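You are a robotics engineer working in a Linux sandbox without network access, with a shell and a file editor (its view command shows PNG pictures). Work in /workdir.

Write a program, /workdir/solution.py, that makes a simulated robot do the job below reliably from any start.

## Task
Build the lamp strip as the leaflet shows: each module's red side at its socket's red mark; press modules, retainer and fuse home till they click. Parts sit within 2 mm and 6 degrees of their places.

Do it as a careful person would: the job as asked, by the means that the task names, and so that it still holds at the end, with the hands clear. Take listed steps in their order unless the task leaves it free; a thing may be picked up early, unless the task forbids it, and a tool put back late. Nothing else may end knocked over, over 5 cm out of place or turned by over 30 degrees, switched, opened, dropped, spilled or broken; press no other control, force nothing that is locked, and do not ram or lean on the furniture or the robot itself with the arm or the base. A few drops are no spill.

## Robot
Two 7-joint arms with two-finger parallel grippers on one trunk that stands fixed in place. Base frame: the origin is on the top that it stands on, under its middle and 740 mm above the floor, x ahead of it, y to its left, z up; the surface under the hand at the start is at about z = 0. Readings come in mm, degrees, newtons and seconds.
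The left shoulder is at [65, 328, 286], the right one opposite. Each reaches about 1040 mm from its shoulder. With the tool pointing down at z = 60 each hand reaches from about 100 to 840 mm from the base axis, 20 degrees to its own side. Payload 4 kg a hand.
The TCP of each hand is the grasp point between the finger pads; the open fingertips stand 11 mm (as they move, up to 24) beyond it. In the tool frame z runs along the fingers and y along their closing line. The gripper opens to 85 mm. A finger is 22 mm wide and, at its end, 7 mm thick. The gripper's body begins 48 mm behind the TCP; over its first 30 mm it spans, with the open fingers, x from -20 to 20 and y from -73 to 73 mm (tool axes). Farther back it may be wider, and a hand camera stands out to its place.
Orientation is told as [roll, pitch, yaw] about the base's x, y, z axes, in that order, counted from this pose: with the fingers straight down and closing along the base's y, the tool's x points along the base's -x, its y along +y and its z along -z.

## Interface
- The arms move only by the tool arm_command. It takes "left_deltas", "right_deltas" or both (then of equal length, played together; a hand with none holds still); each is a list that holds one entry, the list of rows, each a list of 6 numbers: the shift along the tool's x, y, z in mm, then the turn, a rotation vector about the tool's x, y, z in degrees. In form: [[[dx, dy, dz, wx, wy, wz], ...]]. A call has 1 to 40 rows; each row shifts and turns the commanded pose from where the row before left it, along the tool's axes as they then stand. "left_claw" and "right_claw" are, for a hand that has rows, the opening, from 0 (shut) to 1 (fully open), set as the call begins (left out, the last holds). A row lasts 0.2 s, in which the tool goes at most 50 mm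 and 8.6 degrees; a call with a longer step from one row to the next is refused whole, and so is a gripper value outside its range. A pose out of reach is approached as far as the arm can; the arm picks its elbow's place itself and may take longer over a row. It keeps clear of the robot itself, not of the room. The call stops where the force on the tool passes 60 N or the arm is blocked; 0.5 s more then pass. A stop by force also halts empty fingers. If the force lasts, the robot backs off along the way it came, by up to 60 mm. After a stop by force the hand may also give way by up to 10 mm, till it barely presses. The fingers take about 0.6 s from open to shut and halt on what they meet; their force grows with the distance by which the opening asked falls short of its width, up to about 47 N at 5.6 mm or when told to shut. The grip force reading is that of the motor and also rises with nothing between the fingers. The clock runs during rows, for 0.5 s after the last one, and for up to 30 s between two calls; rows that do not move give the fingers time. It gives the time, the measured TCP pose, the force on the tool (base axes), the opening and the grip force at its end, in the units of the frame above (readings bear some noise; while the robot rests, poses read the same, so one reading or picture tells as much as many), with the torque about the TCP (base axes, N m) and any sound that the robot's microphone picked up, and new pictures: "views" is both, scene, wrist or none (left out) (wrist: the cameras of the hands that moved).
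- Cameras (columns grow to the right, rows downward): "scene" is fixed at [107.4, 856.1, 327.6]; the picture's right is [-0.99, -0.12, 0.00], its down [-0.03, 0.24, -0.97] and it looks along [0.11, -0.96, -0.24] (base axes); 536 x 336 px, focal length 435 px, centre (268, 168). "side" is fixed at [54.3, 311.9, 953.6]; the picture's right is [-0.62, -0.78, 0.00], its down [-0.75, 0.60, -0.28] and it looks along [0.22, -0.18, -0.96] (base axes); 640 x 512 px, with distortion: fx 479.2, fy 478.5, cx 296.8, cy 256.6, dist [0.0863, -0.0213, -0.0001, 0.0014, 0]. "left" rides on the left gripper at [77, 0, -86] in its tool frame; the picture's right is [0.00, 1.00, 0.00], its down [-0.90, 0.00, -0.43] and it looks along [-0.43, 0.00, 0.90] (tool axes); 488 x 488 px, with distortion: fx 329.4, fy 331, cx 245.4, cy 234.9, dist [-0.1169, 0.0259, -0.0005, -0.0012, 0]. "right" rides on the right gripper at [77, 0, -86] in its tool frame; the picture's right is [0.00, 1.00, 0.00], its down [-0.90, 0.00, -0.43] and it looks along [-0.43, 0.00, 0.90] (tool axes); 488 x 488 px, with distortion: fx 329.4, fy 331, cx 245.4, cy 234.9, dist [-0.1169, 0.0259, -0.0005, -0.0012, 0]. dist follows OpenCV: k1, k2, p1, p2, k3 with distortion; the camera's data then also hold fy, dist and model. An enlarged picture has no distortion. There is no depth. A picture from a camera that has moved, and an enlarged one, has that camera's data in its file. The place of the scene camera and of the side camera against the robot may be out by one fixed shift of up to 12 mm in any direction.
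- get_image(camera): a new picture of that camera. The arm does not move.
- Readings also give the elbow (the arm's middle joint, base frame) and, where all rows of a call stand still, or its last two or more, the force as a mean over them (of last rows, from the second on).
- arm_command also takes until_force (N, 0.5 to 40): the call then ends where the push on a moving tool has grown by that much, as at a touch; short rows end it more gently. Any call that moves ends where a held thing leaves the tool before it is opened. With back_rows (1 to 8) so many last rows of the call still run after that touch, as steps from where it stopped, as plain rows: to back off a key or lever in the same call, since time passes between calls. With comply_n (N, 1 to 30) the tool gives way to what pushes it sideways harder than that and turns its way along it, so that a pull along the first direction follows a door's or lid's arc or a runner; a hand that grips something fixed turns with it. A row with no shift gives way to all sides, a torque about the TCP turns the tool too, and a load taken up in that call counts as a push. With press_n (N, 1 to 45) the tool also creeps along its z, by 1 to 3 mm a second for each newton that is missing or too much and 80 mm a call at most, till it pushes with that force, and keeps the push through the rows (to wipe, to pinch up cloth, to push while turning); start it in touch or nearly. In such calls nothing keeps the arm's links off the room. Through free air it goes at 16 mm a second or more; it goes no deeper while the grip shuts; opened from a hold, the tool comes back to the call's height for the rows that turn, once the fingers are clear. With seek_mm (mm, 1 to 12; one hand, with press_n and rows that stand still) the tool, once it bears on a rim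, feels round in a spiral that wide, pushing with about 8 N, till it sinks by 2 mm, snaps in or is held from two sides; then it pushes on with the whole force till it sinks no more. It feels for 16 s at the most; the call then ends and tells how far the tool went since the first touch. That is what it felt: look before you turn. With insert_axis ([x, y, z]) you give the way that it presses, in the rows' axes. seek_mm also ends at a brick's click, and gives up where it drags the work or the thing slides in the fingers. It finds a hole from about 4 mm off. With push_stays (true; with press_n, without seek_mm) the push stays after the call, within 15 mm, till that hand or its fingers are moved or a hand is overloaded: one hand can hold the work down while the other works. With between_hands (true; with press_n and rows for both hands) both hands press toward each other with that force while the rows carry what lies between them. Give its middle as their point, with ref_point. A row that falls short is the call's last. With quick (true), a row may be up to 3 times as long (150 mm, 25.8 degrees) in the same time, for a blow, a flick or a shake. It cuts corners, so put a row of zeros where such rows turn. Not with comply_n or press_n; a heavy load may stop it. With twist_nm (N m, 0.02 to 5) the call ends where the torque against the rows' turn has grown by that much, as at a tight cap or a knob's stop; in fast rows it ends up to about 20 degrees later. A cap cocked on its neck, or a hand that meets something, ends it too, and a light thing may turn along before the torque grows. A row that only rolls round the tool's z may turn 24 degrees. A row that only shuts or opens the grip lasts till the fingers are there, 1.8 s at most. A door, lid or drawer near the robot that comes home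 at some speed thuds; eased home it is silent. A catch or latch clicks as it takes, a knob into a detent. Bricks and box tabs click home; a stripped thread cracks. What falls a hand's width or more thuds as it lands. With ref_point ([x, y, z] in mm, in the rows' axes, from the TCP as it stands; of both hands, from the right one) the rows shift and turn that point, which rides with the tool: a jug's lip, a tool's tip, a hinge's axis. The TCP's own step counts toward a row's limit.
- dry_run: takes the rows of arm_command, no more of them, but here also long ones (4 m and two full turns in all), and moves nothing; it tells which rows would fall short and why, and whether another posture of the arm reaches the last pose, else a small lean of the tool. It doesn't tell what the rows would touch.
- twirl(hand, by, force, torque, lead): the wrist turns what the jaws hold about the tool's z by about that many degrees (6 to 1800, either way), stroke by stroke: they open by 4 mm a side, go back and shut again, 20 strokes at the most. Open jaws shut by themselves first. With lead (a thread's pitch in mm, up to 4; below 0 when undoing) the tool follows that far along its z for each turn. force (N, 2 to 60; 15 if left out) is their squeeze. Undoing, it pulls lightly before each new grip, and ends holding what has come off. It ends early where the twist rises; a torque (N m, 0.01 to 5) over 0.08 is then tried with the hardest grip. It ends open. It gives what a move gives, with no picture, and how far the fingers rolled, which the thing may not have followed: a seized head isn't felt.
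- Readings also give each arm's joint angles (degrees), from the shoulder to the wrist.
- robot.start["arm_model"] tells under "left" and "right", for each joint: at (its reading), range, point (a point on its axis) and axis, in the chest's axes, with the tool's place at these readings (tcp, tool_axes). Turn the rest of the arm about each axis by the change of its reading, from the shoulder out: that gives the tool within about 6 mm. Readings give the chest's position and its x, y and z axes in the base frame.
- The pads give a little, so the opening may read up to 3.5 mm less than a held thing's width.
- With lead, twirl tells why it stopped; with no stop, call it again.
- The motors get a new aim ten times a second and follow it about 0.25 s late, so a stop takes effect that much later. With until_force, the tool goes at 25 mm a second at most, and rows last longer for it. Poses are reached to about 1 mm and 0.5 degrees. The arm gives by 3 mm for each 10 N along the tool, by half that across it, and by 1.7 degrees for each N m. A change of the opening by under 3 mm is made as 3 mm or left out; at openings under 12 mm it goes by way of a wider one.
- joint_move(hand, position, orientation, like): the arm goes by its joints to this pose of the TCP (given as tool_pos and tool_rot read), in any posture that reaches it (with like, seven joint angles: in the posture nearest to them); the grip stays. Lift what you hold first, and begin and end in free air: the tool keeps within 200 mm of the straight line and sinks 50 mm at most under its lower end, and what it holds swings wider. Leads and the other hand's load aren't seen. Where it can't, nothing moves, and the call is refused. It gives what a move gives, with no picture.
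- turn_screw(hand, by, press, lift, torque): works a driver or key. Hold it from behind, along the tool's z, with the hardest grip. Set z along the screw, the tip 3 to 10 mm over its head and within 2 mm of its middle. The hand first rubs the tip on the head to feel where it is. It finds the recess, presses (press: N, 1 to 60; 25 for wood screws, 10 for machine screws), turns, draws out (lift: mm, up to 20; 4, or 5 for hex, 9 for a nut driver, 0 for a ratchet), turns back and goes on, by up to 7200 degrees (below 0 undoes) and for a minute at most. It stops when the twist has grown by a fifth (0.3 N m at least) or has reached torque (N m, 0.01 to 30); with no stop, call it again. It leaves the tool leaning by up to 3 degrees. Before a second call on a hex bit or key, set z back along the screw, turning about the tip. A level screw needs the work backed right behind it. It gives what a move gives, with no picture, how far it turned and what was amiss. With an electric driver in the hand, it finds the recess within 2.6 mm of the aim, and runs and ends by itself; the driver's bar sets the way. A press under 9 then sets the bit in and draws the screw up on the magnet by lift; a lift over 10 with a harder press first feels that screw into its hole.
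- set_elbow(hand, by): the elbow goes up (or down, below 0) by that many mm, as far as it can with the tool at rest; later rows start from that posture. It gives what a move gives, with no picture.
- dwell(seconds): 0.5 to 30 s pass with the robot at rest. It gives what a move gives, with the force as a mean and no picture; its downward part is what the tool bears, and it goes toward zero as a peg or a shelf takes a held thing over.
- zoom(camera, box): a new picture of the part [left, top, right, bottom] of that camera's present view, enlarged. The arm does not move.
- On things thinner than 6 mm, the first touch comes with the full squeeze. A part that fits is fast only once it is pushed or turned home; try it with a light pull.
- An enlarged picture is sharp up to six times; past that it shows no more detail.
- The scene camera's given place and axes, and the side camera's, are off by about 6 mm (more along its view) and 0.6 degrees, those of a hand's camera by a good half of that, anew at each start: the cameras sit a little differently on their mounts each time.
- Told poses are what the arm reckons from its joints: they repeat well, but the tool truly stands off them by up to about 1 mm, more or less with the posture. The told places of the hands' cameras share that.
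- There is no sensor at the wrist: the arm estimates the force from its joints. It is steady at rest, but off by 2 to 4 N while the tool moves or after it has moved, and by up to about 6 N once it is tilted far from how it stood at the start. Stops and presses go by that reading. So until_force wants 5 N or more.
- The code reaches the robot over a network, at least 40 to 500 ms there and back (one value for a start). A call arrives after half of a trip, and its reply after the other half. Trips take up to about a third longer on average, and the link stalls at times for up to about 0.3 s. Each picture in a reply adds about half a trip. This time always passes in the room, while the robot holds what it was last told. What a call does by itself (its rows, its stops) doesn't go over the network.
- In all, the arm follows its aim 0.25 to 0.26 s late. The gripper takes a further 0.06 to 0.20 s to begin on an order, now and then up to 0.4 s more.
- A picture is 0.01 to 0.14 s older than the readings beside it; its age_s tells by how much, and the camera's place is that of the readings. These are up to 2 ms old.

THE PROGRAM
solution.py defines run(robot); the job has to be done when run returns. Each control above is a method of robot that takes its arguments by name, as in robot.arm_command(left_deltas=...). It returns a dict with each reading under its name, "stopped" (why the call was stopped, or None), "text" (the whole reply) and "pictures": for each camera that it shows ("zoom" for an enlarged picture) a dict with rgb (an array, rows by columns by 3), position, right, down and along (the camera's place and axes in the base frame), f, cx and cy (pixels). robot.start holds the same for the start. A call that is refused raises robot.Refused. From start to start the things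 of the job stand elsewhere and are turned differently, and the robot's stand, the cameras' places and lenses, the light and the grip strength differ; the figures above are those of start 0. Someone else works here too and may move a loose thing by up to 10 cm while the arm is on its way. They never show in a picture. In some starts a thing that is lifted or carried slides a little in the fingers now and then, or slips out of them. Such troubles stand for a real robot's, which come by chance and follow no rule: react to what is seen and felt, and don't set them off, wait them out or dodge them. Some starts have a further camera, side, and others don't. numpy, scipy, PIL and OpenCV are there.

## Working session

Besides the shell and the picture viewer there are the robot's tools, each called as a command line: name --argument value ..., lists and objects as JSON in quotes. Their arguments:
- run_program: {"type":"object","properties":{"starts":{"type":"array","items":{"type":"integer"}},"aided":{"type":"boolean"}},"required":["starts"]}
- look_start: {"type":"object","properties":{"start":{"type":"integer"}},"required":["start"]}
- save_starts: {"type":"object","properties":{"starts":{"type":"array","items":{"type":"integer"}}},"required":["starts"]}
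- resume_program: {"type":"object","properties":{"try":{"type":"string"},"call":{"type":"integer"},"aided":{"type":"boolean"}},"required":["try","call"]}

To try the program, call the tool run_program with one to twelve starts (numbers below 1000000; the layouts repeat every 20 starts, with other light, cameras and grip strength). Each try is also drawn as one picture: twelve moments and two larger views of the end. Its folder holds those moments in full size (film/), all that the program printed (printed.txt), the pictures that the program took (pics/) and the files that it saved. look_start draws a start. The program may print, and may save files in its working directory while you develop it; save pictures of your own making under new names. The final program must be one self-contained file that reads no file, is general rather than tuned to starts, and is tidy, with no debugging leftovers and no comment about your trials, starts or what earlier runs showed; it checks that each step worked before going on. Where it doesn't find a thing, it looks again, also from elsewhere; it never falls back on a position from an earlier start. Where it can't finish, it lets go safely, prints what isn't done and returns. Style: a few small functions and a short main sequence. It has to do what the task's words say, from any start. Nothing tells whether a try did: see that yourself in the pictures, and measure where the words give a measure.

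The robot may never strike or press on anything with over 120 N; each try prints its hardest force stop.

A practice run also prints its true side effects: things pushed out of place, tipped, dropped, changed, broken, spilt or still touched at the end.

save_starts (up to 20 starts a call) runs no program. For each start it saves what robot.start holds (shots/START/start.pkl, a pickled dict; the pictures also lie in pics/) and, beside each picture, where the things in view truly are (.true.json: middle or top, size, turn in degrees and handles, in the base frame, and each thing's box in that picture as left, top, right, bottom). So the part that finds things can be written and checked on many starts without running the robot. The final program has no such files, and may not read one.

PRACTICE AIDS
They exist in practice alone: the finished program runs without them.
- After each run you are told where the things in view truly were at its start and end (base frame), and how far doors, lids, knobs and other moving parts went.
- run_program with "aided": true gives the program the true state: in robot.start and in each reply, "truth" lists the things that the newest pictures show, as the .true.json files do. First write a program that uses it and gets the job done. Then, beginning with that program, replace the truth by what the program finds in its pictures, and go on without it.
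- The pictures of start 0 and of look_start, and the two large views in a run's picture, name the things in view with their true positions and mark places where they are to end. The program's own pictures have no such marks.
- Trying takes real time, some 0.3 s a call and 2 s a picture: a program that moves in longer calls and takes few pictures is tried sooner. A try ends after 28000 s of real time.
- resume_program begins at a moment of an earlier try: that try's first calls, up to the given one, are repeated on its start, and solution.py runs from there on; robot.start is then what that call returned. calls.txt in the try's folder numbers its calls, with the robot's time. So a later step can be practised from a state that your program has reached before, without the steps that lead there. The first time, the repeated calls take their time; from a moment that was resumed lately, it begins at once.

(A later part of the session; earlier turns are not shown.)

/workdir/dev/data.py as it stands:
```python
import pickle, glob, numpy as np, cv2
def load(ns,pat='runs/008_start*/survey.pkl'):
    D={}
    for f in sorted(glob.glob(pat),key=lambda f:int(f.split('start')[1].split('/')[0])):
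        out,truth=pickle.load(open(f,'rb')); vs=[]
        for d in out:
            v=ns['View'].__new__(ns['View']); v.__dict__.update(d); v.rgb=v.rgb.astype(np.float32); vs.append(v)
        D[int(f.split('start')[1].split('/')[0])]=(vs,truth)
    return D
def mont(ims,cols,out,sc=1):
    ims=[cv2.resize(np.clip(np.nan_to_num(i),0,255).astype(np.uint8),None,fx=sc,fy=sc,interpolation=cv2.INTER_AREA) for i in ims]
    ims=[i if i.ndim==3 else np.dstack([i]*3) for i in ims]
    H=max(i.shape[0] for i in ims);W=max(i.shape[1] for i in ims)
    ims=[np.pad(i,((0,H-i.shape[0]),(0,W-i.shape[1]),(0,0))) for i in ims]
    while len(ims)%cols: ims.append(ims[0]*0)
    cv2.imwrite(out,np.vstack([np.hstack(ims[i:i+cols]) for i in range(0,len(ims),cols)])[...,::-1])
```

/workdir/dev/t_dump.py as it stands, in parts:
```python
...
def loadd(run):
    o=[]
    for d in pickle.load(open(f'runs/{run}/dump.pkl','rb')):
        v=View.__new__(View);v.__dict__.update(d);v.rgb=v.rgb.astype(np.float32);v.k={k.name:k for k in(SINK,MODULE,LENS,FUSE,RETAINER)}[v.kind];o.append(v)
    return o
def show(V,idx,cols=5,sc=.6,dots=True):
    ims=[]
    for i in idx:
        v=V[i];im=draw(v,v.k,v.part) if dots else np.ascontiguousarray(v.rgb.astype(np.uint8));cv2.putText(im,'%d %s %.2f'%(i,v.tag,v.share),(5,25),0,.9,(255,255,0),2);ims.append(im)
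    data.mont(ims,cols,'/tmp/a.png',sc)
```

```bash
cd /workdir; cat dev/p3_bench.py; cat dev/p4_work.py
```

```text
def find(view, kind, low, high, count):
    """Fits the thing at the likeliest places of a picture: (share, pose), the best first."""
    tilt = 8 if kind is MODULE else .3
    fits = [fit(view, kind, pose, (10, 10, 4, tilt, tilt, 10), 4)
            for pose in search(view, kind, MAT_Z + kind.base, low, high, count)]
    return sorted((found for found in fits if found[0] >= kind.sure), key=lambda found: -found[0])


def find_mat(views):
    """The green mat's pose (y along its length, x away from the robot) and its size."""
    grid = np.stack(np.meshgrid(np.arange(0, 700, 2), np.arange(-600, 700, 2), MAT_Z), axis=-1)[:, :, 0]
    green = np.zeros(grid.shape[:2], bool)
    for view in views:
        green |= view.colours(view.project(grid)) @ (-.5, .88, -.5) > 0
    patches = ndimage.label(ndimage.binary_opening(green, iterations=4))[0]
    if not patches.any():
        raise Trouble('the mat is not to be seen')
    mat = patches == np.bincount(patches.ravel())[1:].argmax() + 1
    middle, size, yaw = cv2.minAreaRect(np.float32(grid[mat][:, :2]))
    yaw += 90 * (size[0] > size[1])
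    return level(*middle, 0, (yaw + 90) % 180 - 90), sorted(size)


# ---------------------------------------------------------------- the bench

STATIONS = {'right': [(290, 110), (400, -40)], 'left': [(400, 120), (290, -30)]}


def clearance(points, things):
    """How far the points stay from the things; nothing fits under a thing."""
    least = np.inf
    for thing in things:
        local = apply(inv(thing.pose), points)
        for low, high in thing.kind.blocks:
            outside = np.maximum(low[:2] - local[:, :2], local[:, :2] - high[:2]).max(axis=1)
            least = min(least, np.maximum(outside, local[:, 2] - high[2]).min())
    return least


def fixture(pose, *blocks):
    return Thing(Kind('fixture', None, blocks, 0, 0, 0), pose)


class Bench:
    """The two hands, of which one works at a time, and what is known to lie before them."""

    def __init__(self, robot):
        self.hands = [Hand(robot, side) for side in STATIONS]
        self.working = None
        self.wanted = {RETAINER: 1, MODULE: 3, FUSE: 1, STAND: 1, LENS: 3}
        self.sink = Thing(replace(SINK), None)
        self.loose, self.fixtures, self.ground = [], [], []

    def use(self, hand):
        if self.working not in (None, hand):
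            self.working.park()
        self.working = hand
        return hand

    def overview(self, hands, shift=(0, 0)):
        views = []
        for hand in hands:
            for station in STATIONS[hand.side]:
                self.use(hand).travel(pointing_down((*np.add(station, shift), 330), -90 * hand.outward, 25.5), gap=85)
                views.append(hand.zoom())
        return views

    def survey(self, shift=(0, 0), kinds=None):
        """Looks over the whole bench and notes where everything is."""
        views = self.overview(sorted(self.hands, key=lambda hand: hand is not self.working), shift)
        self.mat, (width, length) = find_mat(views)
        self.mat_size = width, length
        self.ground = [fixture(self.mat, block(4000, 4000, -1, 0), block(width, length, 0, MAT_Z))]
        leaflet = self.mat @ frame((width / 2 + 15, 0, 0), (0, -58, 0))
        self.fixtures = [fixture(leaflet, block(330, length, -1, 0, 165)), fixture(np.eye(4), block(115, 105, 0, 400, 5))]
        self.fixtures += [fixture(level(*hand.shoulder[:2], 0), block(92, 92, 0, 400)) for hand in self.hands]
        self.loose = []
        for kind, count in [(self.sink.kind, 1), *self.wanted.items()][:kinds]:
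            fits = [found for view in views * (count > 0) for found in find(view, kind, (0, -480), (560, 560), 8)]
            for share, pose in sorted(fits, key=lambda found: -found[0]):
                others = self.fixtures + ([] if kind is self.sink.kind else [self.sink, *self.loose])
                if count and clearance(pose[None, :3, 3] * [1, 1, 0], others) > 5:
                    count -= 1
                    print('found', kind.name, round(share, 2), pose[:3, 3].round(1), round(heading(pose[:3, 0])))
                    if kind is self.sink.kind:
                        self.sink.pose = pose
                    else:
                        self.loose.append(Thing(kind, pose))
        if self.sink.pose is None:
            raise Trouble('the heat sink is not to be seen')

    def locate(self, hand, thing, reach=130):
        """Measures a thing from where the hand is; if it has been moved, looks round for it."""
        kind = thing.kind
        tilt = 8 if kind is MODULE else .3
        freedom = (10, 10, 5, tilt, tilt, 10)
        wide = hand.zoom()
        fits = [fit(wide, kind, thing.pose, freedom, 5)]
        fits += find(wide, kind, thing.place[:2] - reach, thing.place[:2] + reach, 6)
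        others = [other for other in [self.sink, *self.loose] if other is not thing]
        fits = [(share - norm(pose[:2, 3] - thing.place[:2]).clip(0, 20) / 400, pose) for share, pose in fits
                if share >= kind.sure and clearance(pose[None, :3, 3] * [1, 1, 0], others) > 5]
        if not fits:
            raise Trouble(f'the {kind.name} is no longer where it was')
        pose = max(fits, key=lambda found: found[0])[1]
        view = wide if kind.radius > 50 else hand.look(pose[:3, 3], 40)
        if kind is MODULE:
            pose = red_side_back(view, fit(view, kind, pose, freedom, 2)[1])
        share, pose = fit(view, kind, pose, freedom, 2)
        print('located', kind.name, round(share, 2), pose[:3, 3].round(1), round(heading(pose[:3, 0]), 1))
        if share < kind.sure:
            raise Trouble(f'the {kind.name} does not look as it should')
        thing.pose = like(pose, thing.pose, kind.period)

    def calibrate(self, hand):
        """Finds how the hand's camera truly sits, from three views of the sink."""
        self.use(hand).mount = np.eye(4)
        views, poses = [], []
        for roll, leans, z in ((0, (25, -20), 170), (-90, (0, 15), 170), (90, (0, 15), 150)):
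            yaw = hand.bearing(self.sink.place) + roll
            choice = [pointing_down((*self.sink.place[:2], z), yaw, lean) for lean in leans]
            hand.travel(next((pose for pose in choice if hand.strain(pose) < 3), choice[-1]), gap=85)
            self.locate(hand, self.sink)
            views.append(hand.look(self.sink.place, 100))
            poses.append(fit(views[-1], SINK, self.sink.pose, (5, 5, 5, 1, 1, 3), 2)[1])
        mount, sink, miss = fit_mount(views, poses)
        print('mount', hand.side, mount[:3, 3].round(1), turn_of(mount).round(2), sink[:3, 3].round(1), round(miss, 3))
        if miss > .2 or norm(mount[:3, 3]) > 20:
            raise Trouble(f'the views of the {hand.side} camera do not agree')
        hand.mount, self.sink.pose = mount, sink

    def seat(self, part, local):
        """Notes a part as built in: it takes room on the sink and hides some of its edges."""
        kind = self.sink.kind
        spots = np.c_[kind.edges[:, :2], kind.edges[:, 5]]
        shown = [clearance(spot[None], [Thing(part.kind, local)]) > 0 for spot in spots]
        kind.edges = kind.edges[shown]
        kind.blocks = kind.blocks + [np.sort(apply(local, corners), axis=0) for corners in part.kind.blocks]
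        self.loose.remove(part)
        self.wanted[part.kind] -= 1


def like(pose, former, period):
    """Of the poses in which a thing looks the same, the one nearest to its former one."""
    turn = heading((inv(pose) @ former)[:3, 0])
    return pose @ level(0, 0, 0, period * round(turn / period))


# ---------------------------------------------------------------- choosing a grasp

def fingertip(gap):
    """How far the fingertips stand beyond the TCP."""
    return np.sqrt(57 ** 2 - (gap / 2 - 6.3) ** 2) - 33


@lru_cache
def hand_shape(gap):
    """Points on the outside of fingers, gripper, camera and wrist, in the tool frame."""
    profile = ((0, 0), (0, 3.5), (0, 7), (8, 9), (16, 12), (27, 14), (38, 14), (50, 25))
    points = [(x * (1 if back else .8), s * (gap / 2 + out), fingertip(gap) - back)
              for x in np.linspace(-11, 11, 5) for s in (-1, 1) for back, out in profile]
    points += [(x, s * (gap / 2 + out), fingertip(gap) - 3) for x in (-11, 11) for s in (-1, 1) for out in (0, 7)]
    points += itertools.product((-20, 0, 20), np.linspace(-73, 73, 11), (-48, -78))
    points += itertools.product((55, 75, 95), (-16, 0, 16), (-70, -100))
    points += [(*rim[:2], z) for rim in circle(0, 100, 10) for z in range(-85, -350, -40)]
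    return np.array(points, float)


@dataclass
class Grasp:
    pose: np.ndarray    # of the tool, in the part's frame
    width: float
    cost: float


def grasp(width, yaw, lean, low, high, x=0, y=0, cost=0):
    """Pads that touch a part between the heights low and high, round the place x, y."""
    pose = pointing_down((0, 0, 0), yaw, lean)
    pad = apply(pose, [(a, 0, fingertip(width) - b) for a in np.linspace(-11, 11, 23) for b in range(38)
                       if norm([max(abs(a) - 8, 0), max(3 - b, 0)]) <= 3])
    touch = pad[pad[:, 2] <= pad[:, 2].min() + high - low].mean(axis=0)
    return Grasp(level(x - touch[0], y - touch[1], low - pad[:, 2].min()) @ pose, width,
                 cost + (norm([x, y]) + abs(lean) / 3) / 5)


QUARTERS, LEANS = range(0, 360, 90), (0, -12, 12, -24, 24, -36, 36)
GRASPS_TO_BUILD = {
    MODULE: [grasp(30, yaw, 0, 6.3, 14) for yaw in QUARTERS],
    LENS: [grasp(21.6, yaw, 0, 9, 17) for yaw in range(0, 360, 15)],
    RETAINER: [grasp(40, yaw, 0, 1, 8, x) for yaw in (0, 180) for x in (0, -25, 25)],
    FUSE: [grasp(29, -90, lean, 1.2, 9, 0, 1.5, (60 - lean) / 3) for lean in (60, 53, 46)]}
GRASPS_TO_SHIFT = {
    MODULE: [grasp(30, yaw, lean, 3.5, 14) for yaw in QUARTERS for lean in LEANS],
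    LENS: [grasp(21.6, yaw, lean, 9, 17) for yaw in range(0, 360, 30) for lean in LEANS],
    RETAINER: [grasp(40, yaw, lean, 0, 8) for yaw in (0, 180) for lean in LEANS],
    FUSE: [grasp(29, yaw, lean, 1.5, 9, 0, y) for yaw in (90, 270) for lean in LEANS for y in (0, -7, 7)]
    + [grasp(32, yaw, lean, 1.5, 9, x, -6, 3) for yaw in (0, 180) for lean in LEANS for x in (0, -5, 5)]}


@dataclass
class Way:
    cost: float
    hand: Hand
    grasp: Grasp
    gap_to_take: float
    gap_to_leave: float
    seat: np.ndarray


def room(bench, hand, part, pose, grasp):
    """How hard it is to have the open fingers round a part at this pose, and how far to open them."""
    tool = pose @ grasp.pose
    strain = hand.strain(tool) + hand.strain(raised(tool, TRAVEL_Z - tool[2, 3]))
    if strain < np.inf:
        others = [bench.sink, *bench.fixtures, *(thing for thing in bench.loose if thing is not part)]
        for play in (7, 4.5, 2.5):
            points = apply(tool, hand_shape(grasp.width + 2 * play))
            free = clearance(points, others)
            if free > 1.2 and clearance(points, bench.ground) > -1:
                return strain + 3 / free + (7 - play) / 2, grasp.width + 2 * play
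    return np.inf, 0


def ways(bench, part, pose, grasps, seats):
    """The ways to bring a part from this pose to one of the seats, the easiest first."""
    found = []
    for hand, grasp in itertools.product(bench.hands, grasps):
        take, gap = room(bench, hand, part, pose, grasp)
        for seat in seats if take < np.inf else []:
            leave, last_gap = room(bench, hand, part, seat, grasp)
            if leave < np.inf:
                found.append(Way(take + leave + grasp.cost + (hand is not bench.working), hand, grasp, gap, last_gap, seat))
    return sorted(found, key=lambda way: way.cost)


def good_spots(bench, part, seats):
    """Free places on the mat from which the part is easily built in."""
    width, length = np.subtract(bench.mat_size, 70) / 2
    others = [bench.sink, *bench.fixtures, *(thing for thing in bench.loose if thing is not part)]
    places = apply(bench.mat, list(itertools.product(np.linspace(-width, width, 6), np.linspace(-length, length, 15), [MAT_Z])))
    places = [place for place in places if clearance(place[None] * [1, 1, 0], others) > part.kind.radius + 30]
    places = sorted(places, key=lambda place: norm(place - bench.sink.place))[:24]
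    spots = [level(*place, yaw) for place in places for yaw in range(0, part.kind.period, 30)]
    grasps = GRASPS_TO_BUILD[part.kind][::1 + 5 * (part.kind is LENS)]
    costs = [min((way.cost for way in ways(bench, part, spot, grasps, seats[:6])), default=np.inf) for spot in spots]
    return [spots[i] for i in np.argsort(costs)[:20] if costs[i] < min(costs) + 3]


def choose(bench, part, seats):
    """A way to build the part in; failing that, one to shift it to a better place."""
    for final in (True, False):
        grasps = (GRASPS_TO_BUILD if final else GRASPS_TO_SHIFT)[part.kind]
        for way in ways(bench, part, part.pose, grasps, seats if final else good_spots(bench, part, seats))[:12]:
            hand = bench.use(way.hand)
            take, leave = part.pose @ way.grasp.pose, way.seat @ way.grasp.pose
            if hand.can_follow(hand.route(hand.pose, take) + hand.route(take, leave)):
                print('way', part.kind.name, final, hand.side, 'cost %.1f' % way.cost, way.gap_to_take, way.gap_to_leave, way.seat[:3, 3].round(),
                      np.round(hand.joints(take)), np.round(hand.joints(leave)))
                return way, final
    raise Trouble(f'no hand can take the {part.kind.name}')


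# ---------------------------------------------------------------- handling

def on_high(pose):
    return raised(pose, max(0, TRAVEL_Z - pose[2, 3]))


def approach(bench, part, seats):
    """Brings a hand over the part, and chooses anew if the part lies otherwise than was thought."""
    for _ in range(4):
        way, final = choose(bench, part, seats)
        former = part.pose
        way.hand.travel(on_high(part.pose @ way.grasp.pose), gap=way.gap_to_take)
        bench.locate(way.hand, part)
        cost, gap = room(bench, way.hand, part, part.pose, way.grasp)
        shift, turn = offset(former, part.pose)
        if cost < np.inf and shift < 12 and turn < 20:
            return replace(way, gap_to_take=gap), final
    raise Trouble(f'the {part.kind.name} keeps moving')


def take(part, way):
    """Grips the part and lifts it."""
    hand, kind = way.hand, part.kind
    hover = level(0, 0, 22)
    if not hand.move(on_high(part.pose @ hover @ way.grasp.pose), gap=way.gap_to_take) \
            or not hand.move(part.pose @ hover @ way.grasp.pose, until_force=12):
        raise Trouble(f'something is in the way over the {kind.name}')
    for _ in range(4):
        view = hand.look(part.place, kind.radius + 15)
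        share, pose = fit(view, kind, part.pose, (3, 3, 1, 1, 1, 3), 2)
        if share < .6 * kind.sure or offset(pose, part.pose)[0] > 4:
            raise Trouble(f'the {kind.name} has been moved')
        part.pose = like(pose, part.pose, kind.period)
        goal = part.pose @ hover @ way.grasp.pose
        print('  hover', round(share, 2), np.round(offset(view.tool, goal), 2))
        if offset(view.tool, goal)[0] < 1:
            break
        hand.command(rows_between(view.tool, goal, 5, 3))
    down = rows_between(view.tool, part.pose @ way.grasp.pose, 4, 3)
    reply = hand.command(down, until_force=10)
    print('  down', reply['stopped'], hand.reading('contact_force'))
    if reply['stopped']:
        raise Trouble(f'the fingers met something beside the {kind.name}')
    hand.command([STILL] * 4, gap=0)
    print('  gap', hand.reading('finger_gap'), hand.reading('grasp_force'), hand.reading('contact_force'))
    check_hold(part, way)
    before = part.pose
    view = in_hand(part, way)
    DUMP[-1].update(tag='grip', before=before)
    hand.move(raised(hand.pose, 25), step=10)
    check_hold(part, way)


def check_hold(part, way):
    if not -4.5 < way.hand.reading('finger_gap') - way.grasp.width < 2:
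        print('gap', way.hand.reading('finger_gap'))
        raise Trouble(f'the {part.kind.name} is not in the fingers')


def in_hand(part, way):
    """Measures the held part, which may have slid down; gives the picture."""
    hand, kind = way.hand, part.kind
    view = hand.look((hand.pose @ inv(way.grasp.pose))[:3, 3], kind.radius + 20)
    pads = view.tool @ level(0, 0, fingertip(way.grasp.width) - 4)
    former = view.tool @ inv(way.grasp.pose)
    turn, freedom = np.eye(4), (3, 1, 3, 1.5, 6, 1.5)
    if kind is LENS:
        kind, freedom = HELD_LENS, (.7, .7, 2, 1, 1, 1)
        turn = level(0, 0, 0, heading(way.grasp.pose[:3, 0]))
    fits = [fit(view, kind, raised(former @ turn, -slide), freedom, 1.5, pads) for slide in (0, 2, 4, 6, 8, -2, -4)]
    share, pose = max(fits, key=lambda found: found[0] - offset(found[1], former @ turn)[0] / 100)
    part.pose = pose @ inv(turn)
    print('  in hand', round(share, 2), (part.place - former[:3, 3]).round(2), turn_of(inv(view.tool) @ part.pose @ inv(former) @ view.tool).round(2))
    way.grasp = replace(way.grasp, pose=inv(part.pose) @ view.tool)
    DUMP.append(dict(view.__dict__, rgb=view.rgb.astype(np.uint8), tag='hand', kind=part.kind.name, part=pose, share=share))
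    return view


DUMP = []
UPRIGHT = frame((0, 0, 23), (0, 0, 90)) @ frame(turn=(90, 0, 0)) @ level(0, 0, -4.5)
LEAD = {MODULE: 7.5, LENS: 8, RETAINER: 20, FUSE: 15}


def line_up(part, way, goal):
    for left in (3, 2, 1, 0):
        view = in_hand(part, way)
        print('  miss', (part.place - goal[:3, 3]).round(2), turn_of(part.pose @ inv(goal)).round(2))
        if not left or norm((part.place - goal[:3, 3]) / (1, 1, 3)) < .6 and offset(part.pose, goal)[1] < .8:
            return view
        way.hand.command(rows_between(view.tool, goal @ way.grasp.pose, 5, 3))


def build_in(bench, part, way):
    hand = way.hand
    local = inv(bench.sink.pose) @ way.seat
    in_hand(part, way)
    lookout = on_high(way.seat @ way.grasp.pose)
    if part.kind is RETAINER:
        lookout = min((lookout @ level(0, y, 0) for y in (-75, 75)), key=hand.strain)
    hand.travel(lookout)
    check_hold(part, way)
    bench.locate(hand, bench.sink)
    in_hand(part, way)
    seat = bench.sink.pose @ local
    hand.move(on_high(seat @ way.grasp.pose))
    hand.move(raised(seat, LEAD[part.kind] + 3) @ way.grasp.pose, until_force=12)
    view = line_up(part, way, raised(seat, LEAD[part.kind]))
    told = hand.pose
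    def report(tag):
        print('  ', tag, 'height %.1f' % ((hand.pose @ inv(told) @ view.tool @ inv(way.grasp.pose))[2, 3] - seat[2, 3]), hand.reading('contact_force'), hand.reading('finger_gap'))
    hand.command(rows_between(view.tool, raised(view.tool, seat[2, 3] - part.place[2] - 2), 2, 3), until_force=8)
    report('touch')
    in_hand(part, way); print('  at', (inv(seat) @ part.pose)[:3, 3].round(2), turn_of(inv(seat) @ part.pose).round(1))
    if part.kind is not LENS:
        hand.command([STILL] * 12, press_n=45, insert_axis=(-hand.pose[2, :3]).tolist())
        report('press')
        in_hand(part, way); print('  at', (inv(seat) @ part.pose)[:3, 3].round(2), turn_of(inv(seat) @ part.pose).round(1))
    hand.command([STILL] * 3, gap=way.gap_to_leave)
    hand.move(on_high(hand.pose), step=15)
    view = hand.look(seat[:3, 3], part.kind.radius + 40)
    share, pose = fit(view, part.kind, seat, (3, 3, 3, 3, 3, 3), 2)
    DUMP.append(dict(view.__dict__, rgb=view.rgb.astype(np.uint8), tag='after', kind=part.kind.name, part=pose, share=share, seat=seat))
    print('  after', round(share, 2), (inv(seat) @ pose)[:3, 3].round(2), turn_of(inv(seat) @ pose).round(1))
    bench.seat(part, local)
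    return local


def set_down(part, way):
    hand = way.hand
    hand.travel(on_high(way.seat @ way.grasp.pose))
    check_hold(part, way)
    in_hand(part, way)
    hand.move(raised(way.seat, -2) @ way.grasp.pose, until_force=6)
    hand.command([STILL] * 3, gap=way.gap_to_leave)
    hand.move(on_high(hand.pose), step=15)
    part.pose = way.seat


def mount(bench, kind, seats):
    while True:
        part = next(thing for thing in bench.loose if thing.kind is kind)
        way, final = approach(bench, part, [bench.sink.pose @ seat for seat in seats])
        take(part, way)
        if final:
            return build_in(bench, part, way)
        set_down(part, way)


def run(robot):
    import pickle
    bench = Bench(robot)
    try:
        for hand in bench.hands:
            hand.unfold()
            hand.park()
        bench.survey(kinds=1)
        for hand in bench.hands[::-1]:
            bench.calibrate(hand)
        bench.survey()
        free = list(SOCKETS)
        while free:
            local = mount(bench, MODULE, [level(x, 0, 0) for x in free])
            free.remove(round(local[0, 3]))
        for x in SOCKETS:
            mount(bench, LENS, [level(x, 0, 15, yaw) for yaw in range(0, 360, 15)])
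        mount(bench, RETAINER, [level(-20, 0, 23.4, yaw) for yaw in (0, 180)])
        mount(bench, FUSE, [level(HOLDER, 0, 0, yaw) @ UPRIGHT for yaw in (0, 180)])
        bench.working.park()
    except Trouble as trouble:
        print('TROUBLE', trouble)
    finally:
        pickle.dump(DUMP, open('dump.pkl', 'wb'))
```

```bash
cd /workdir; cat dev/ns.py dev/t_dump.py dev/t_plan.py
```

```text
import glob,sys,numpy as np,cv2
sys.path.insert(0,'/workdir/dev')
for f in sorted(glob.glob('/workdir/dev/p[0-9]_*.py')): exec(compile(open(f).read(),f,'exec'))
import data
np.set_printoptions(suppress=True,precision=2,linewidth=170)
def draw(view,kind,pose,im=None,col=(0,255,255)):
    im=np.ascontiguousarray(view.rgb.astype(np.uint8)) if im is None else im
    e=kind.edges;eye=apply(inv(pose),view.camera[:3,3]);faces=np.sum((eye[:2]-e[:,:2])*e[:,2:4],axis=1)>0
    for u in view.project(apply(pose,np.c_[e[:,:2],np.where(faces,e[:,4],e[:,5])])):
        if abs(u).max()<2000: cv2.circle(im,tuple(int(a) for a in u*16),16,col,-1,cv2.LINE_AA,4)
    return im
KN={'sink':SINK,'module':MODULE,'frosted':LENS,'fuse':FUSE,'retainer':RETAINER}
def kind_of(t): return next((k for n,k in KN.items() if n in t['name']),None)
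import pickle,collections
def recal(D,M):
    for s in D:
        for v in D[s][0]: v.camera=v.told@M[s,v.hand][0]
def edge_stats(kind,items,reach=1):
    """mean miss (model outside of the real edge = positive) by group"""
    G=collections.defaultdict(list)
    for v,P in items:
        eye=apply(inv(P),v.camera[:3,3])
        groups=collections.defaultdict(list)
        for i,e in enumerate(kind.edges):
            n=tuple(e[2:4].round(1)) if abs(e[2:4]).max()==1 and (e[4],e[5]) not in((14,20.5),(5,8)) else ('o',np.sign(e[2:4]@(e[:2]-[60*round(e[0]/60),0])))
            groups[(tuple(e[4:].tolist()),tuple(map(str,n)),bool(e[4]!=e[5] and (eye[:2]-e[:2])@e[2:4]>0))].append(i)
        for k,i in groups.items():
            m=trace(v,kind.edges[i],P,reach)(inv(v.camera)@P)
            G[k]+=list(m)+[np.nan]*(len(i)-len(m))
    for k in sorted(G):
        a=np.array(G[k]);b=a[np.isfinite(a)]
        if len(b): print(k[0],*k[1],'faces' if k[2] else '','n=%d seen %.2f med %.2f mad %.2f'%(len(a),len(b)/len(a),np.median(b),np.median(abs(b-np.median(b)))))
def refine(builder,G,items,free=(0,1,5),reaches=(2,1.2,.8,.5,.4),fixed=()):
    keys=[k for k in G if k not in fixed];g0=np.array([G[k] for k in keys],float);n=len(free)
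    x=np.r_[g0,np.zeros(n*len(items))]
    def pose(x,i):
        c=np.zeros(6);c[list(free)]=x[len(keys)+n*i:][:n];return items[i][1]@frame(c[:3],c[3:])
    for reach in reaches:
        e=builder(**{**G,**dict(zip(keys,x))})
        C=[]
        for i,(v,P) in enumerate(items):
            f=trace(v,e,pose(x,i),reach);c=dict(zip(f.__code__.co_freevars,[a.cell_contents for a in f.__closure__]))
            c['low']=c['points'][:,2]==e[:,4];C.append(c)
        def res(x):
            e=builder(**{**G,**dict(zip(keys,x))});o=[]
            for i,c in enumerate(C):
                p=np.c_[e[:,:2],np.where(c['low'],e[:,4],e[:,5])]
                o.append((np.sum((items[i][0].project(apply(pose(x,i),p))-c['found'])*c['across'],1)/c['scale'])[c['seen']])
            return np.r_[np.concatenate(o),(x[:len(keys)]-g0)*.1]
        r=least_squares(res,x,loss='cauchy',f_scale=reach/4,max_nfev=8);x=r.x
    out={**G,**dict(zip(keys,x.round(2).tolist()))};print(out,'median',np.median(abs(r.fun)).round(3))
    return out,[(v,pose(x,i)) for i,(v,_) in enumerate(items)]
exec(open('dev/ns.py').read())
def loadd(run):
    o=[]
    for d in pickle.load(open(f'runs/{run}/dump.pkl','rb')):
        v=View.__new__(View);v.__dict__.update(d);v.rgb=v.rgb.astype(np.float32);v.k={k.name:k for k in(SINK,MODULE,LENS,FUSE,RETAINER)}[v.kind];o.append(v)
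    return o
def show(V,idx,cols=5,sc=.6,dots=True):
    ims=[]
    for i in idx:
        v=V[i];im=draw(v,v.k,v.part) if dots else np.ascontiguousarray(v.rgb.astype(np.uint8));cv2.putText(im,'%d %s %.2f'%(i,v.tag,v.share),(5,25),0,.9,(255,255,0),2);ims.append(im)
    data.mont(ims,cols,'/tmp/a.png',sc)
exec(open('dev/ns.py').read())
import time
D=data.load(globals());M=pickle.load(open('/tmp/M.pkl','rb'));recal(D,M)
class R: pass
for s in (2,5,6,15,17):
    r=R();r.start=pickle.load(open(f'shots/{s}/start.pkl','rb'))
    b=Bench(r);b.overview=lambda *a:[v for v in D[s][0] if v.tag=='wide']
    t=time.time();b.survey();print(s,time.time()-t,b.mat[:2,3],heading(b.mat[:3,0]),b.mat_size)
    for h in b.hands: h.can_follow=lambda p:True;h.park=lambda:0
    S={MODULE:[level(x,0,0) for x in SOCKETS],LENS:[level(-80, 0, 15, yaw) for yaw in range(0, 360, 15)],RETAINER:[level(-20, 0, 23.4, yaw) for yaw in (0, 180)],FUSE:[level(HOLDER, 0, 0, yaw) @ UPRIGHT for yaw in (0, 180)]}
    for p in b.loose:
        if p.kind is STAND: continue
        t=time.time()
        try: choose(b,p,[b.sink.pose@x for x in S[p.kind]])
        except Trouble as e: print(e)
        if time.time()-t>1: print('   %.1f s'%(time.time()-t))
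```

```bash
cd /workdir; ls runs/011_start0 runs/011_start0/film runs/011_start0/pics | head -80; cat dev/data.py; tail -40 runs/011_start0/printed.txt; nproc; free -g
```

```text
runs/011_start0:
calls.txt
dump.pkl
film
film.png
pics
printed.txt
solution.py

runs/011_start0/film:
00_0s.png
01_42s.png
02_68s.png
03_94s.png
04_150s.png
05_184s.png
06_231s.png
07_271s.png
08_339s.png
09_423s.png
10_497s.png
11_611s.png

runs/011_start0/pics:
000_left.json
000_left.png
000_right.json
000_right.png
000_scene.json
000_scene.png
000_side.json
000_side.png
011_zoom.json
011_zoom.png
013_zoom.json
013_zoom.png
018_zoom.json
018_zoom.png
020_zoom.json
020_zoom.png
023_zoom.json
023_zoom.png
024_zoom.json
024_zoom.png
027_zoom.json
027_zoom.png
028_zoom.json
028_zoom.png
031_zoom.json
031_zoom.png
032_zoom.json
032_zoom.png
037_zoom.json
037_zoom.png
038_zoom.json
038_zoom.png
041_zoom.json
041_zoom.png
042_zoom.json
042_zoom.png
045_zoom.json
045_zoom.png
046_zoom.json
046_zoom.png
048_zoom.json
048_zoom.png
051_zoom.json
051_zoom.png
055_zoom.json
055_zoom.png
057_zoom.json
057_zoom.png
061_zoom.json
061_zoom.png
062_zoom.json
062_zoom.png
066_zoom.json
066_zoom.png
069_zoom.json
069_zoom.png
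import pickle, glob, numpy as np, cv2
def load(ns,pat='runs/008_start*/survey.pkl'):
    D={}
    for f in sorted(glob.glob(pat),key=lambda f:int(f.split('start')[1].split('/')[0])):
        out,truth=pickle.load(open(f,'rb')); vs=[]
        for d in out:
            v=ns['View'].__new__(ns['View']); v.__dict__.update(d); v.rgb=v.rgb.astype(np.float32); vs.append(v)
        D[int(f.split('start')[1].split('/')[0])]=(vs,truth)
    return D
def mont(ims,cols,out,sc=1):
    ims=[cv2.resize(np.clip(np.nan_to_num(i),0,255).astype(np.uint8),None,fx=sc,fy=sc,interpolation=cv2.INTER_AREA) for i in ims]
    ims=[i if i.ndim==3 else np.dstack([i]*3) for i in ims]
    H=max(i.shape[0] for i in ims);W=max(i.shape[1] for i in ims)
    ims=[np.pad(i,((0,H-i.shape[0]),(0,W-i.shape[1]),(0,0))) for i in ims]
    while len(ims)%cols: ims.append(ims[0]*0)
    cv2.imwrite(out,np.vstack([np.hstack(ims[i:i+cols]) for i in range(0,len(ims),cols)])[...,::-1])
  in hand 0.47 [0.11 0.38 0.89] [0.06 0.4  0.09]
  miss [0.56 0.1  1.39] [ 0.29 -0.24  0.23]
  in hand 0.48 [-0.11 -0.01 -0.29] [ 0.15 -0.16 -0.03]
  miss [-1.01 -0.04 -0.62] [-0.45  0.38 -0.24]
  in hand 0.44 [ 0.03 -0.14 -0.13] [-0.26 -0.04 -0.04]
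  miss [ 0.35  0.03 -0.01] [ 0.09 -0.33  0.29]
     >> 536.4 stopped in row 11 (right hand): the force on the tool changed by as much as was asked; the commanded pose now lies on the row's line, as far along as the tool got []
   touch height 1.1 [-1.6, 1.0, 0.5] 39.9
  in hand 0.47 [-0.06 -0.43 -0.18] [-0.16  0.01 -0.03]
  at [-0.68 -0.2   0.9 ] [-0.2  0.2  0.2]
     >> 540.4 None ['heard: snap']
   press height -0.9 [-4.8, -13.8, 44.7] 39.9
  in hand 0.59 [0.06 0.39 0.5 ] [ 0.18 -0.48  0.07]
  at [-0.14 -0.21 -0.22] [-0.1  0.4  0.1]
  after 0.35 [-1.44  0.25  0.38] [ 0.5  1.2 -0. ]
way fuse True left cost 17.8 43 43 [245. -14.  60.] [  68.   80.    0.   31.   35.  100. -133.] [72. 61.  0. 68. 12. 94. 13.]
located fuse 1.0 [ 441.1 -121.7    6.4] 151.9
  hover 1.0 [0.55 0.64]
  down None [-2.1, -0.4, 1.5]
  gap 28.8 47.3 [-2.1, -0.4, 1.7]
  in hand 0.86 [ 0.07  0.63 -3.58] [-0.53  3.25 -0.09]
  in hand 0.82 [-0.16 -0.25  1.02] [-0.68 -0.88 -0.16]
located heat sink 0.47 [242.3  91.2  37.9] -89.3
  in hand 0.58 [-0.98  0.03  0.14] [ 0.59  3.87 -0.7 ]
  in hand 0.62 [-0.58 -5.43  0.71] [ 0.05 -7.11  0.2 ]
  miss [-1.49 -4.18  3.85] [ 7.29  0.17 -0.05]
  in hand 0.66 [ 0.98  5.11 -1.49] [ 0.93  8.15 -0.18]
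  miss [ 1.2   5.13 -1.22] [-8.33 -1.1  -0.56]
  in hand 0.54 [-0.84 -4.15 -0.2 ] [-0.1  -1.16  0.25]
  miss [-0.9  -3.84 -0.32] [ 1.05  0.28 -0.22]
  in hand 0.62 [-0.04 -2.27  1.23] [-0.02 -8.65  0.38]
  miss [-0.36 -3.05  1.25] [ 8.92  0.58 -0.04]
     >> 594.6 stopped in row 5 (left hand): the force on the tool changed by as much as was asked; the commanded pose now lies on the row's line, as far along as the tool got []
   touch height 13.2 [-1.1, -1.6, 2.7] 28.8
  in hand 0.62 [-0.19 -0.07 -0.47] [-0.34  3.05 -0.22]
  at [-0.47 13.01  3.29] [ 5.9  0.3 -0.6]
   press height -2.8 [-1.7, -12.4, 39.7] 28.8
  in hand 0.32 [ -0.03  -2.35 -10.02] [ 0.38  3.3  -0.23]
  at [ -0.4  -12.6   15.06] [ 3.   0.3 -0. ]
  after 0.2 [-1.07 -2.21  1.85] [-1.4 -0.6 -0.1]
2
               total        used        free      shared  buff/cache   available
Mem:               3           0           3           0           0           3
Swap:              0           0           0
```

View /workdir/start0/pics/000_side.png

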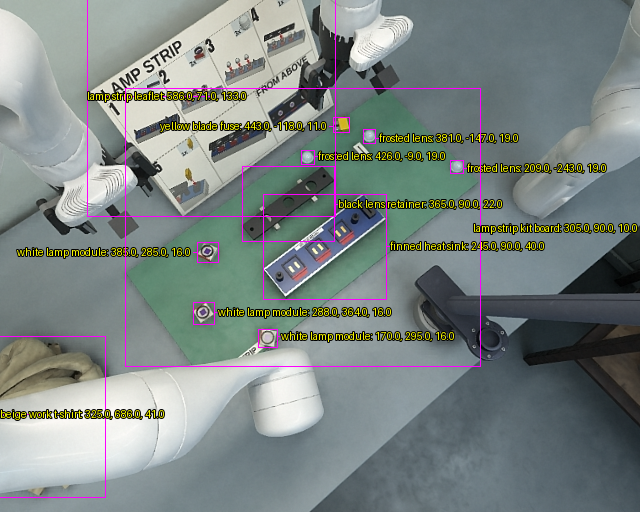

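```bash
cd /workdir; cat > /tmp/t.py <<'E'
exec(open('dev/t_dump.py').read())
V=loadd('011_start0')
idx=[i for i,v in enumerate(V) if v.kind=='fuse']
print(idx,[V[i].rgb.shape for i in idx],[V[i].focal for i in idx])
show(V,[idx[i] for i in (0,1,2,3,7,8)],3,.9,False)
for r in ('009_start7','011_start1','011_start3','011_start4'):
    V=loadd(r);print(r,[(i,v.tag) for i,v in enumerate(V) if v.kind=='fuse'])
E
python3 /tmp/t.py
```

```text
[63, 64, 65, 66, 67, 68, 69, 70, 71, 72] [(488, 488, 3), (488, 488, 3), (488, 488, 3), (488, 488, 3), (488, 488, 3), (488, 488, 3), (488, 488, 3), (488, 488, 3), (488, 488, 3), (488, 488, 3)] [721.5, 740.3, 736.5, 736.2, 706.2, 735.9, 714.3, 699.3, 696.2, 532.0]
009_start7 []
011_start1 []
011_start3 [(58, 'grip'), (59, 'hand'), (60, 'grip'), (61, 'hand')]
011_start4 []
```

View /tmp/a.png

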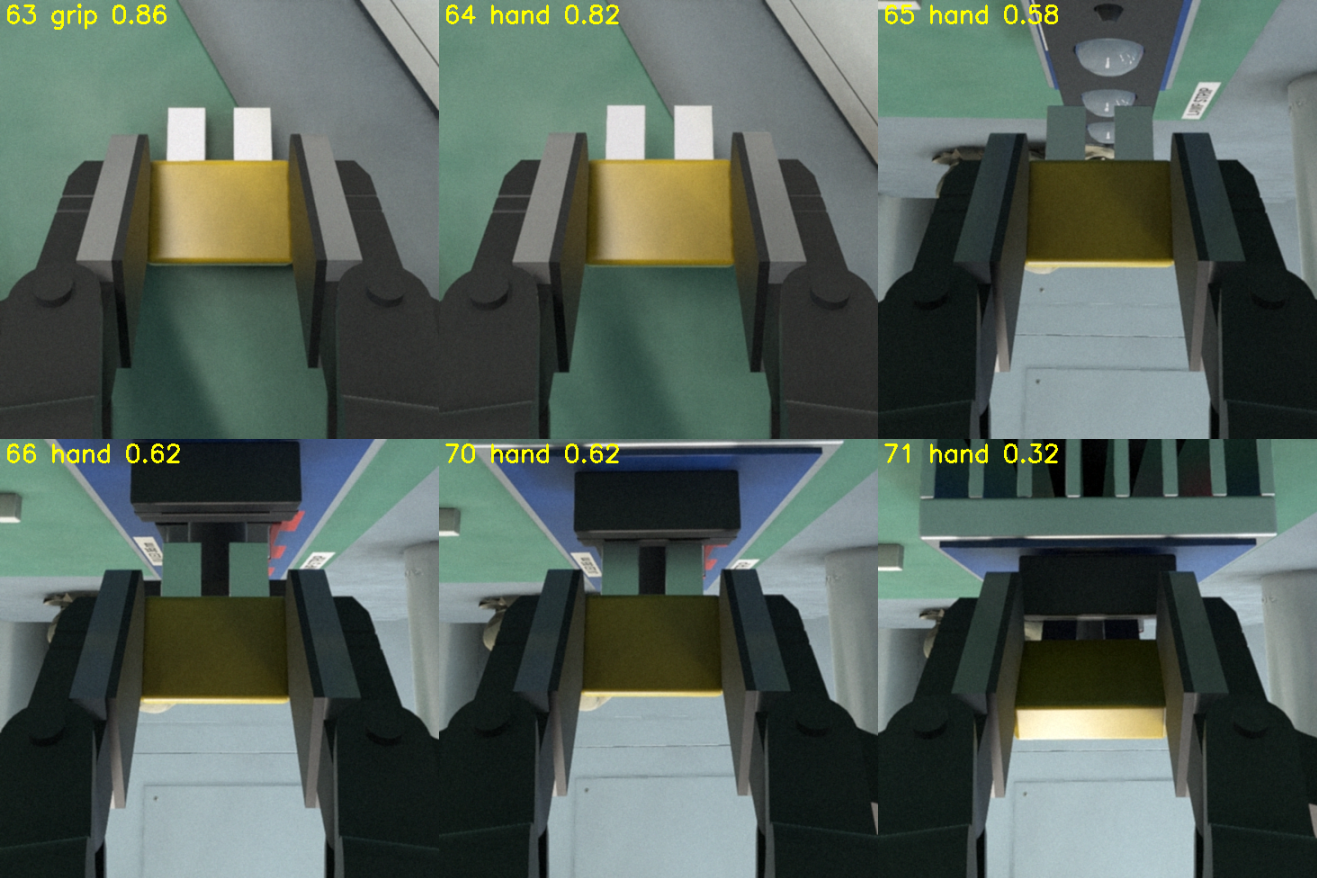

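```bash
cd /workdir; ls /tmp/M.pkl; grep -E "^(way|found|TROUBLE|located module)" runs/011_start1/printed.txt; tail -12 runs/011_start1/calls.txt | cut -c1-330
```

```text
/tmp/M.pkl
found heat sink 0.95 [295.5 139.   41.3] -90
found heat sink 0.93 [294.4 140.6  38.2] -90
found retainer 0.82 [414.3 138.7  20.1] 90
found module 0.81 [442.1 340.9  11.1] 67
found module 0.79 [228.3 256.2   4.2] -179
found module 0.74 [355.7 393.2  -4.2] -94
found fuse 1.0 [481.6 -86.1   6.1] 150
found stand 1.0 [414.2 -60.3   4.9] 0
found lens 1.0 [175.2  34.5   5.3] 3
found lens 1.0 [295.3 -45.6   7.6] 0
found lens 0.86 [ 346.9 -131.9    5.2] 7
way module True left cost 1.8 44 44 [294. 101.  38.] [ -2.  34.   0. 121.  -1.  23. -64.] [ 44.  27.   0. 127.  -1.  26.  47.]
located module 0.96 [442.1 342.7   6.9] 67.0
way module True right cost 2.2 44 44 [294. 160.  39.] [ 71.  53.   0.  76.  -7.  47. -66.] [64. 46.  0. 84. -0. 50. 26.]
located module 0.96 [229.7 254.1   7. ] -179.4
TROUBLE no hand can take the module
91 193.0 s arm_command
92 195.7 s arm_command
93 195.8 s zoom
94 196.9 s arm_command
95 197.1 s zoom
96 199.1 s arm_command
97 199.2 s zoom
98 202.4 s arm_command
99 202.6 s zoom
100 205.1 s arm_command
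101 206.7 s arm_command
102 206.9 s zoom
```

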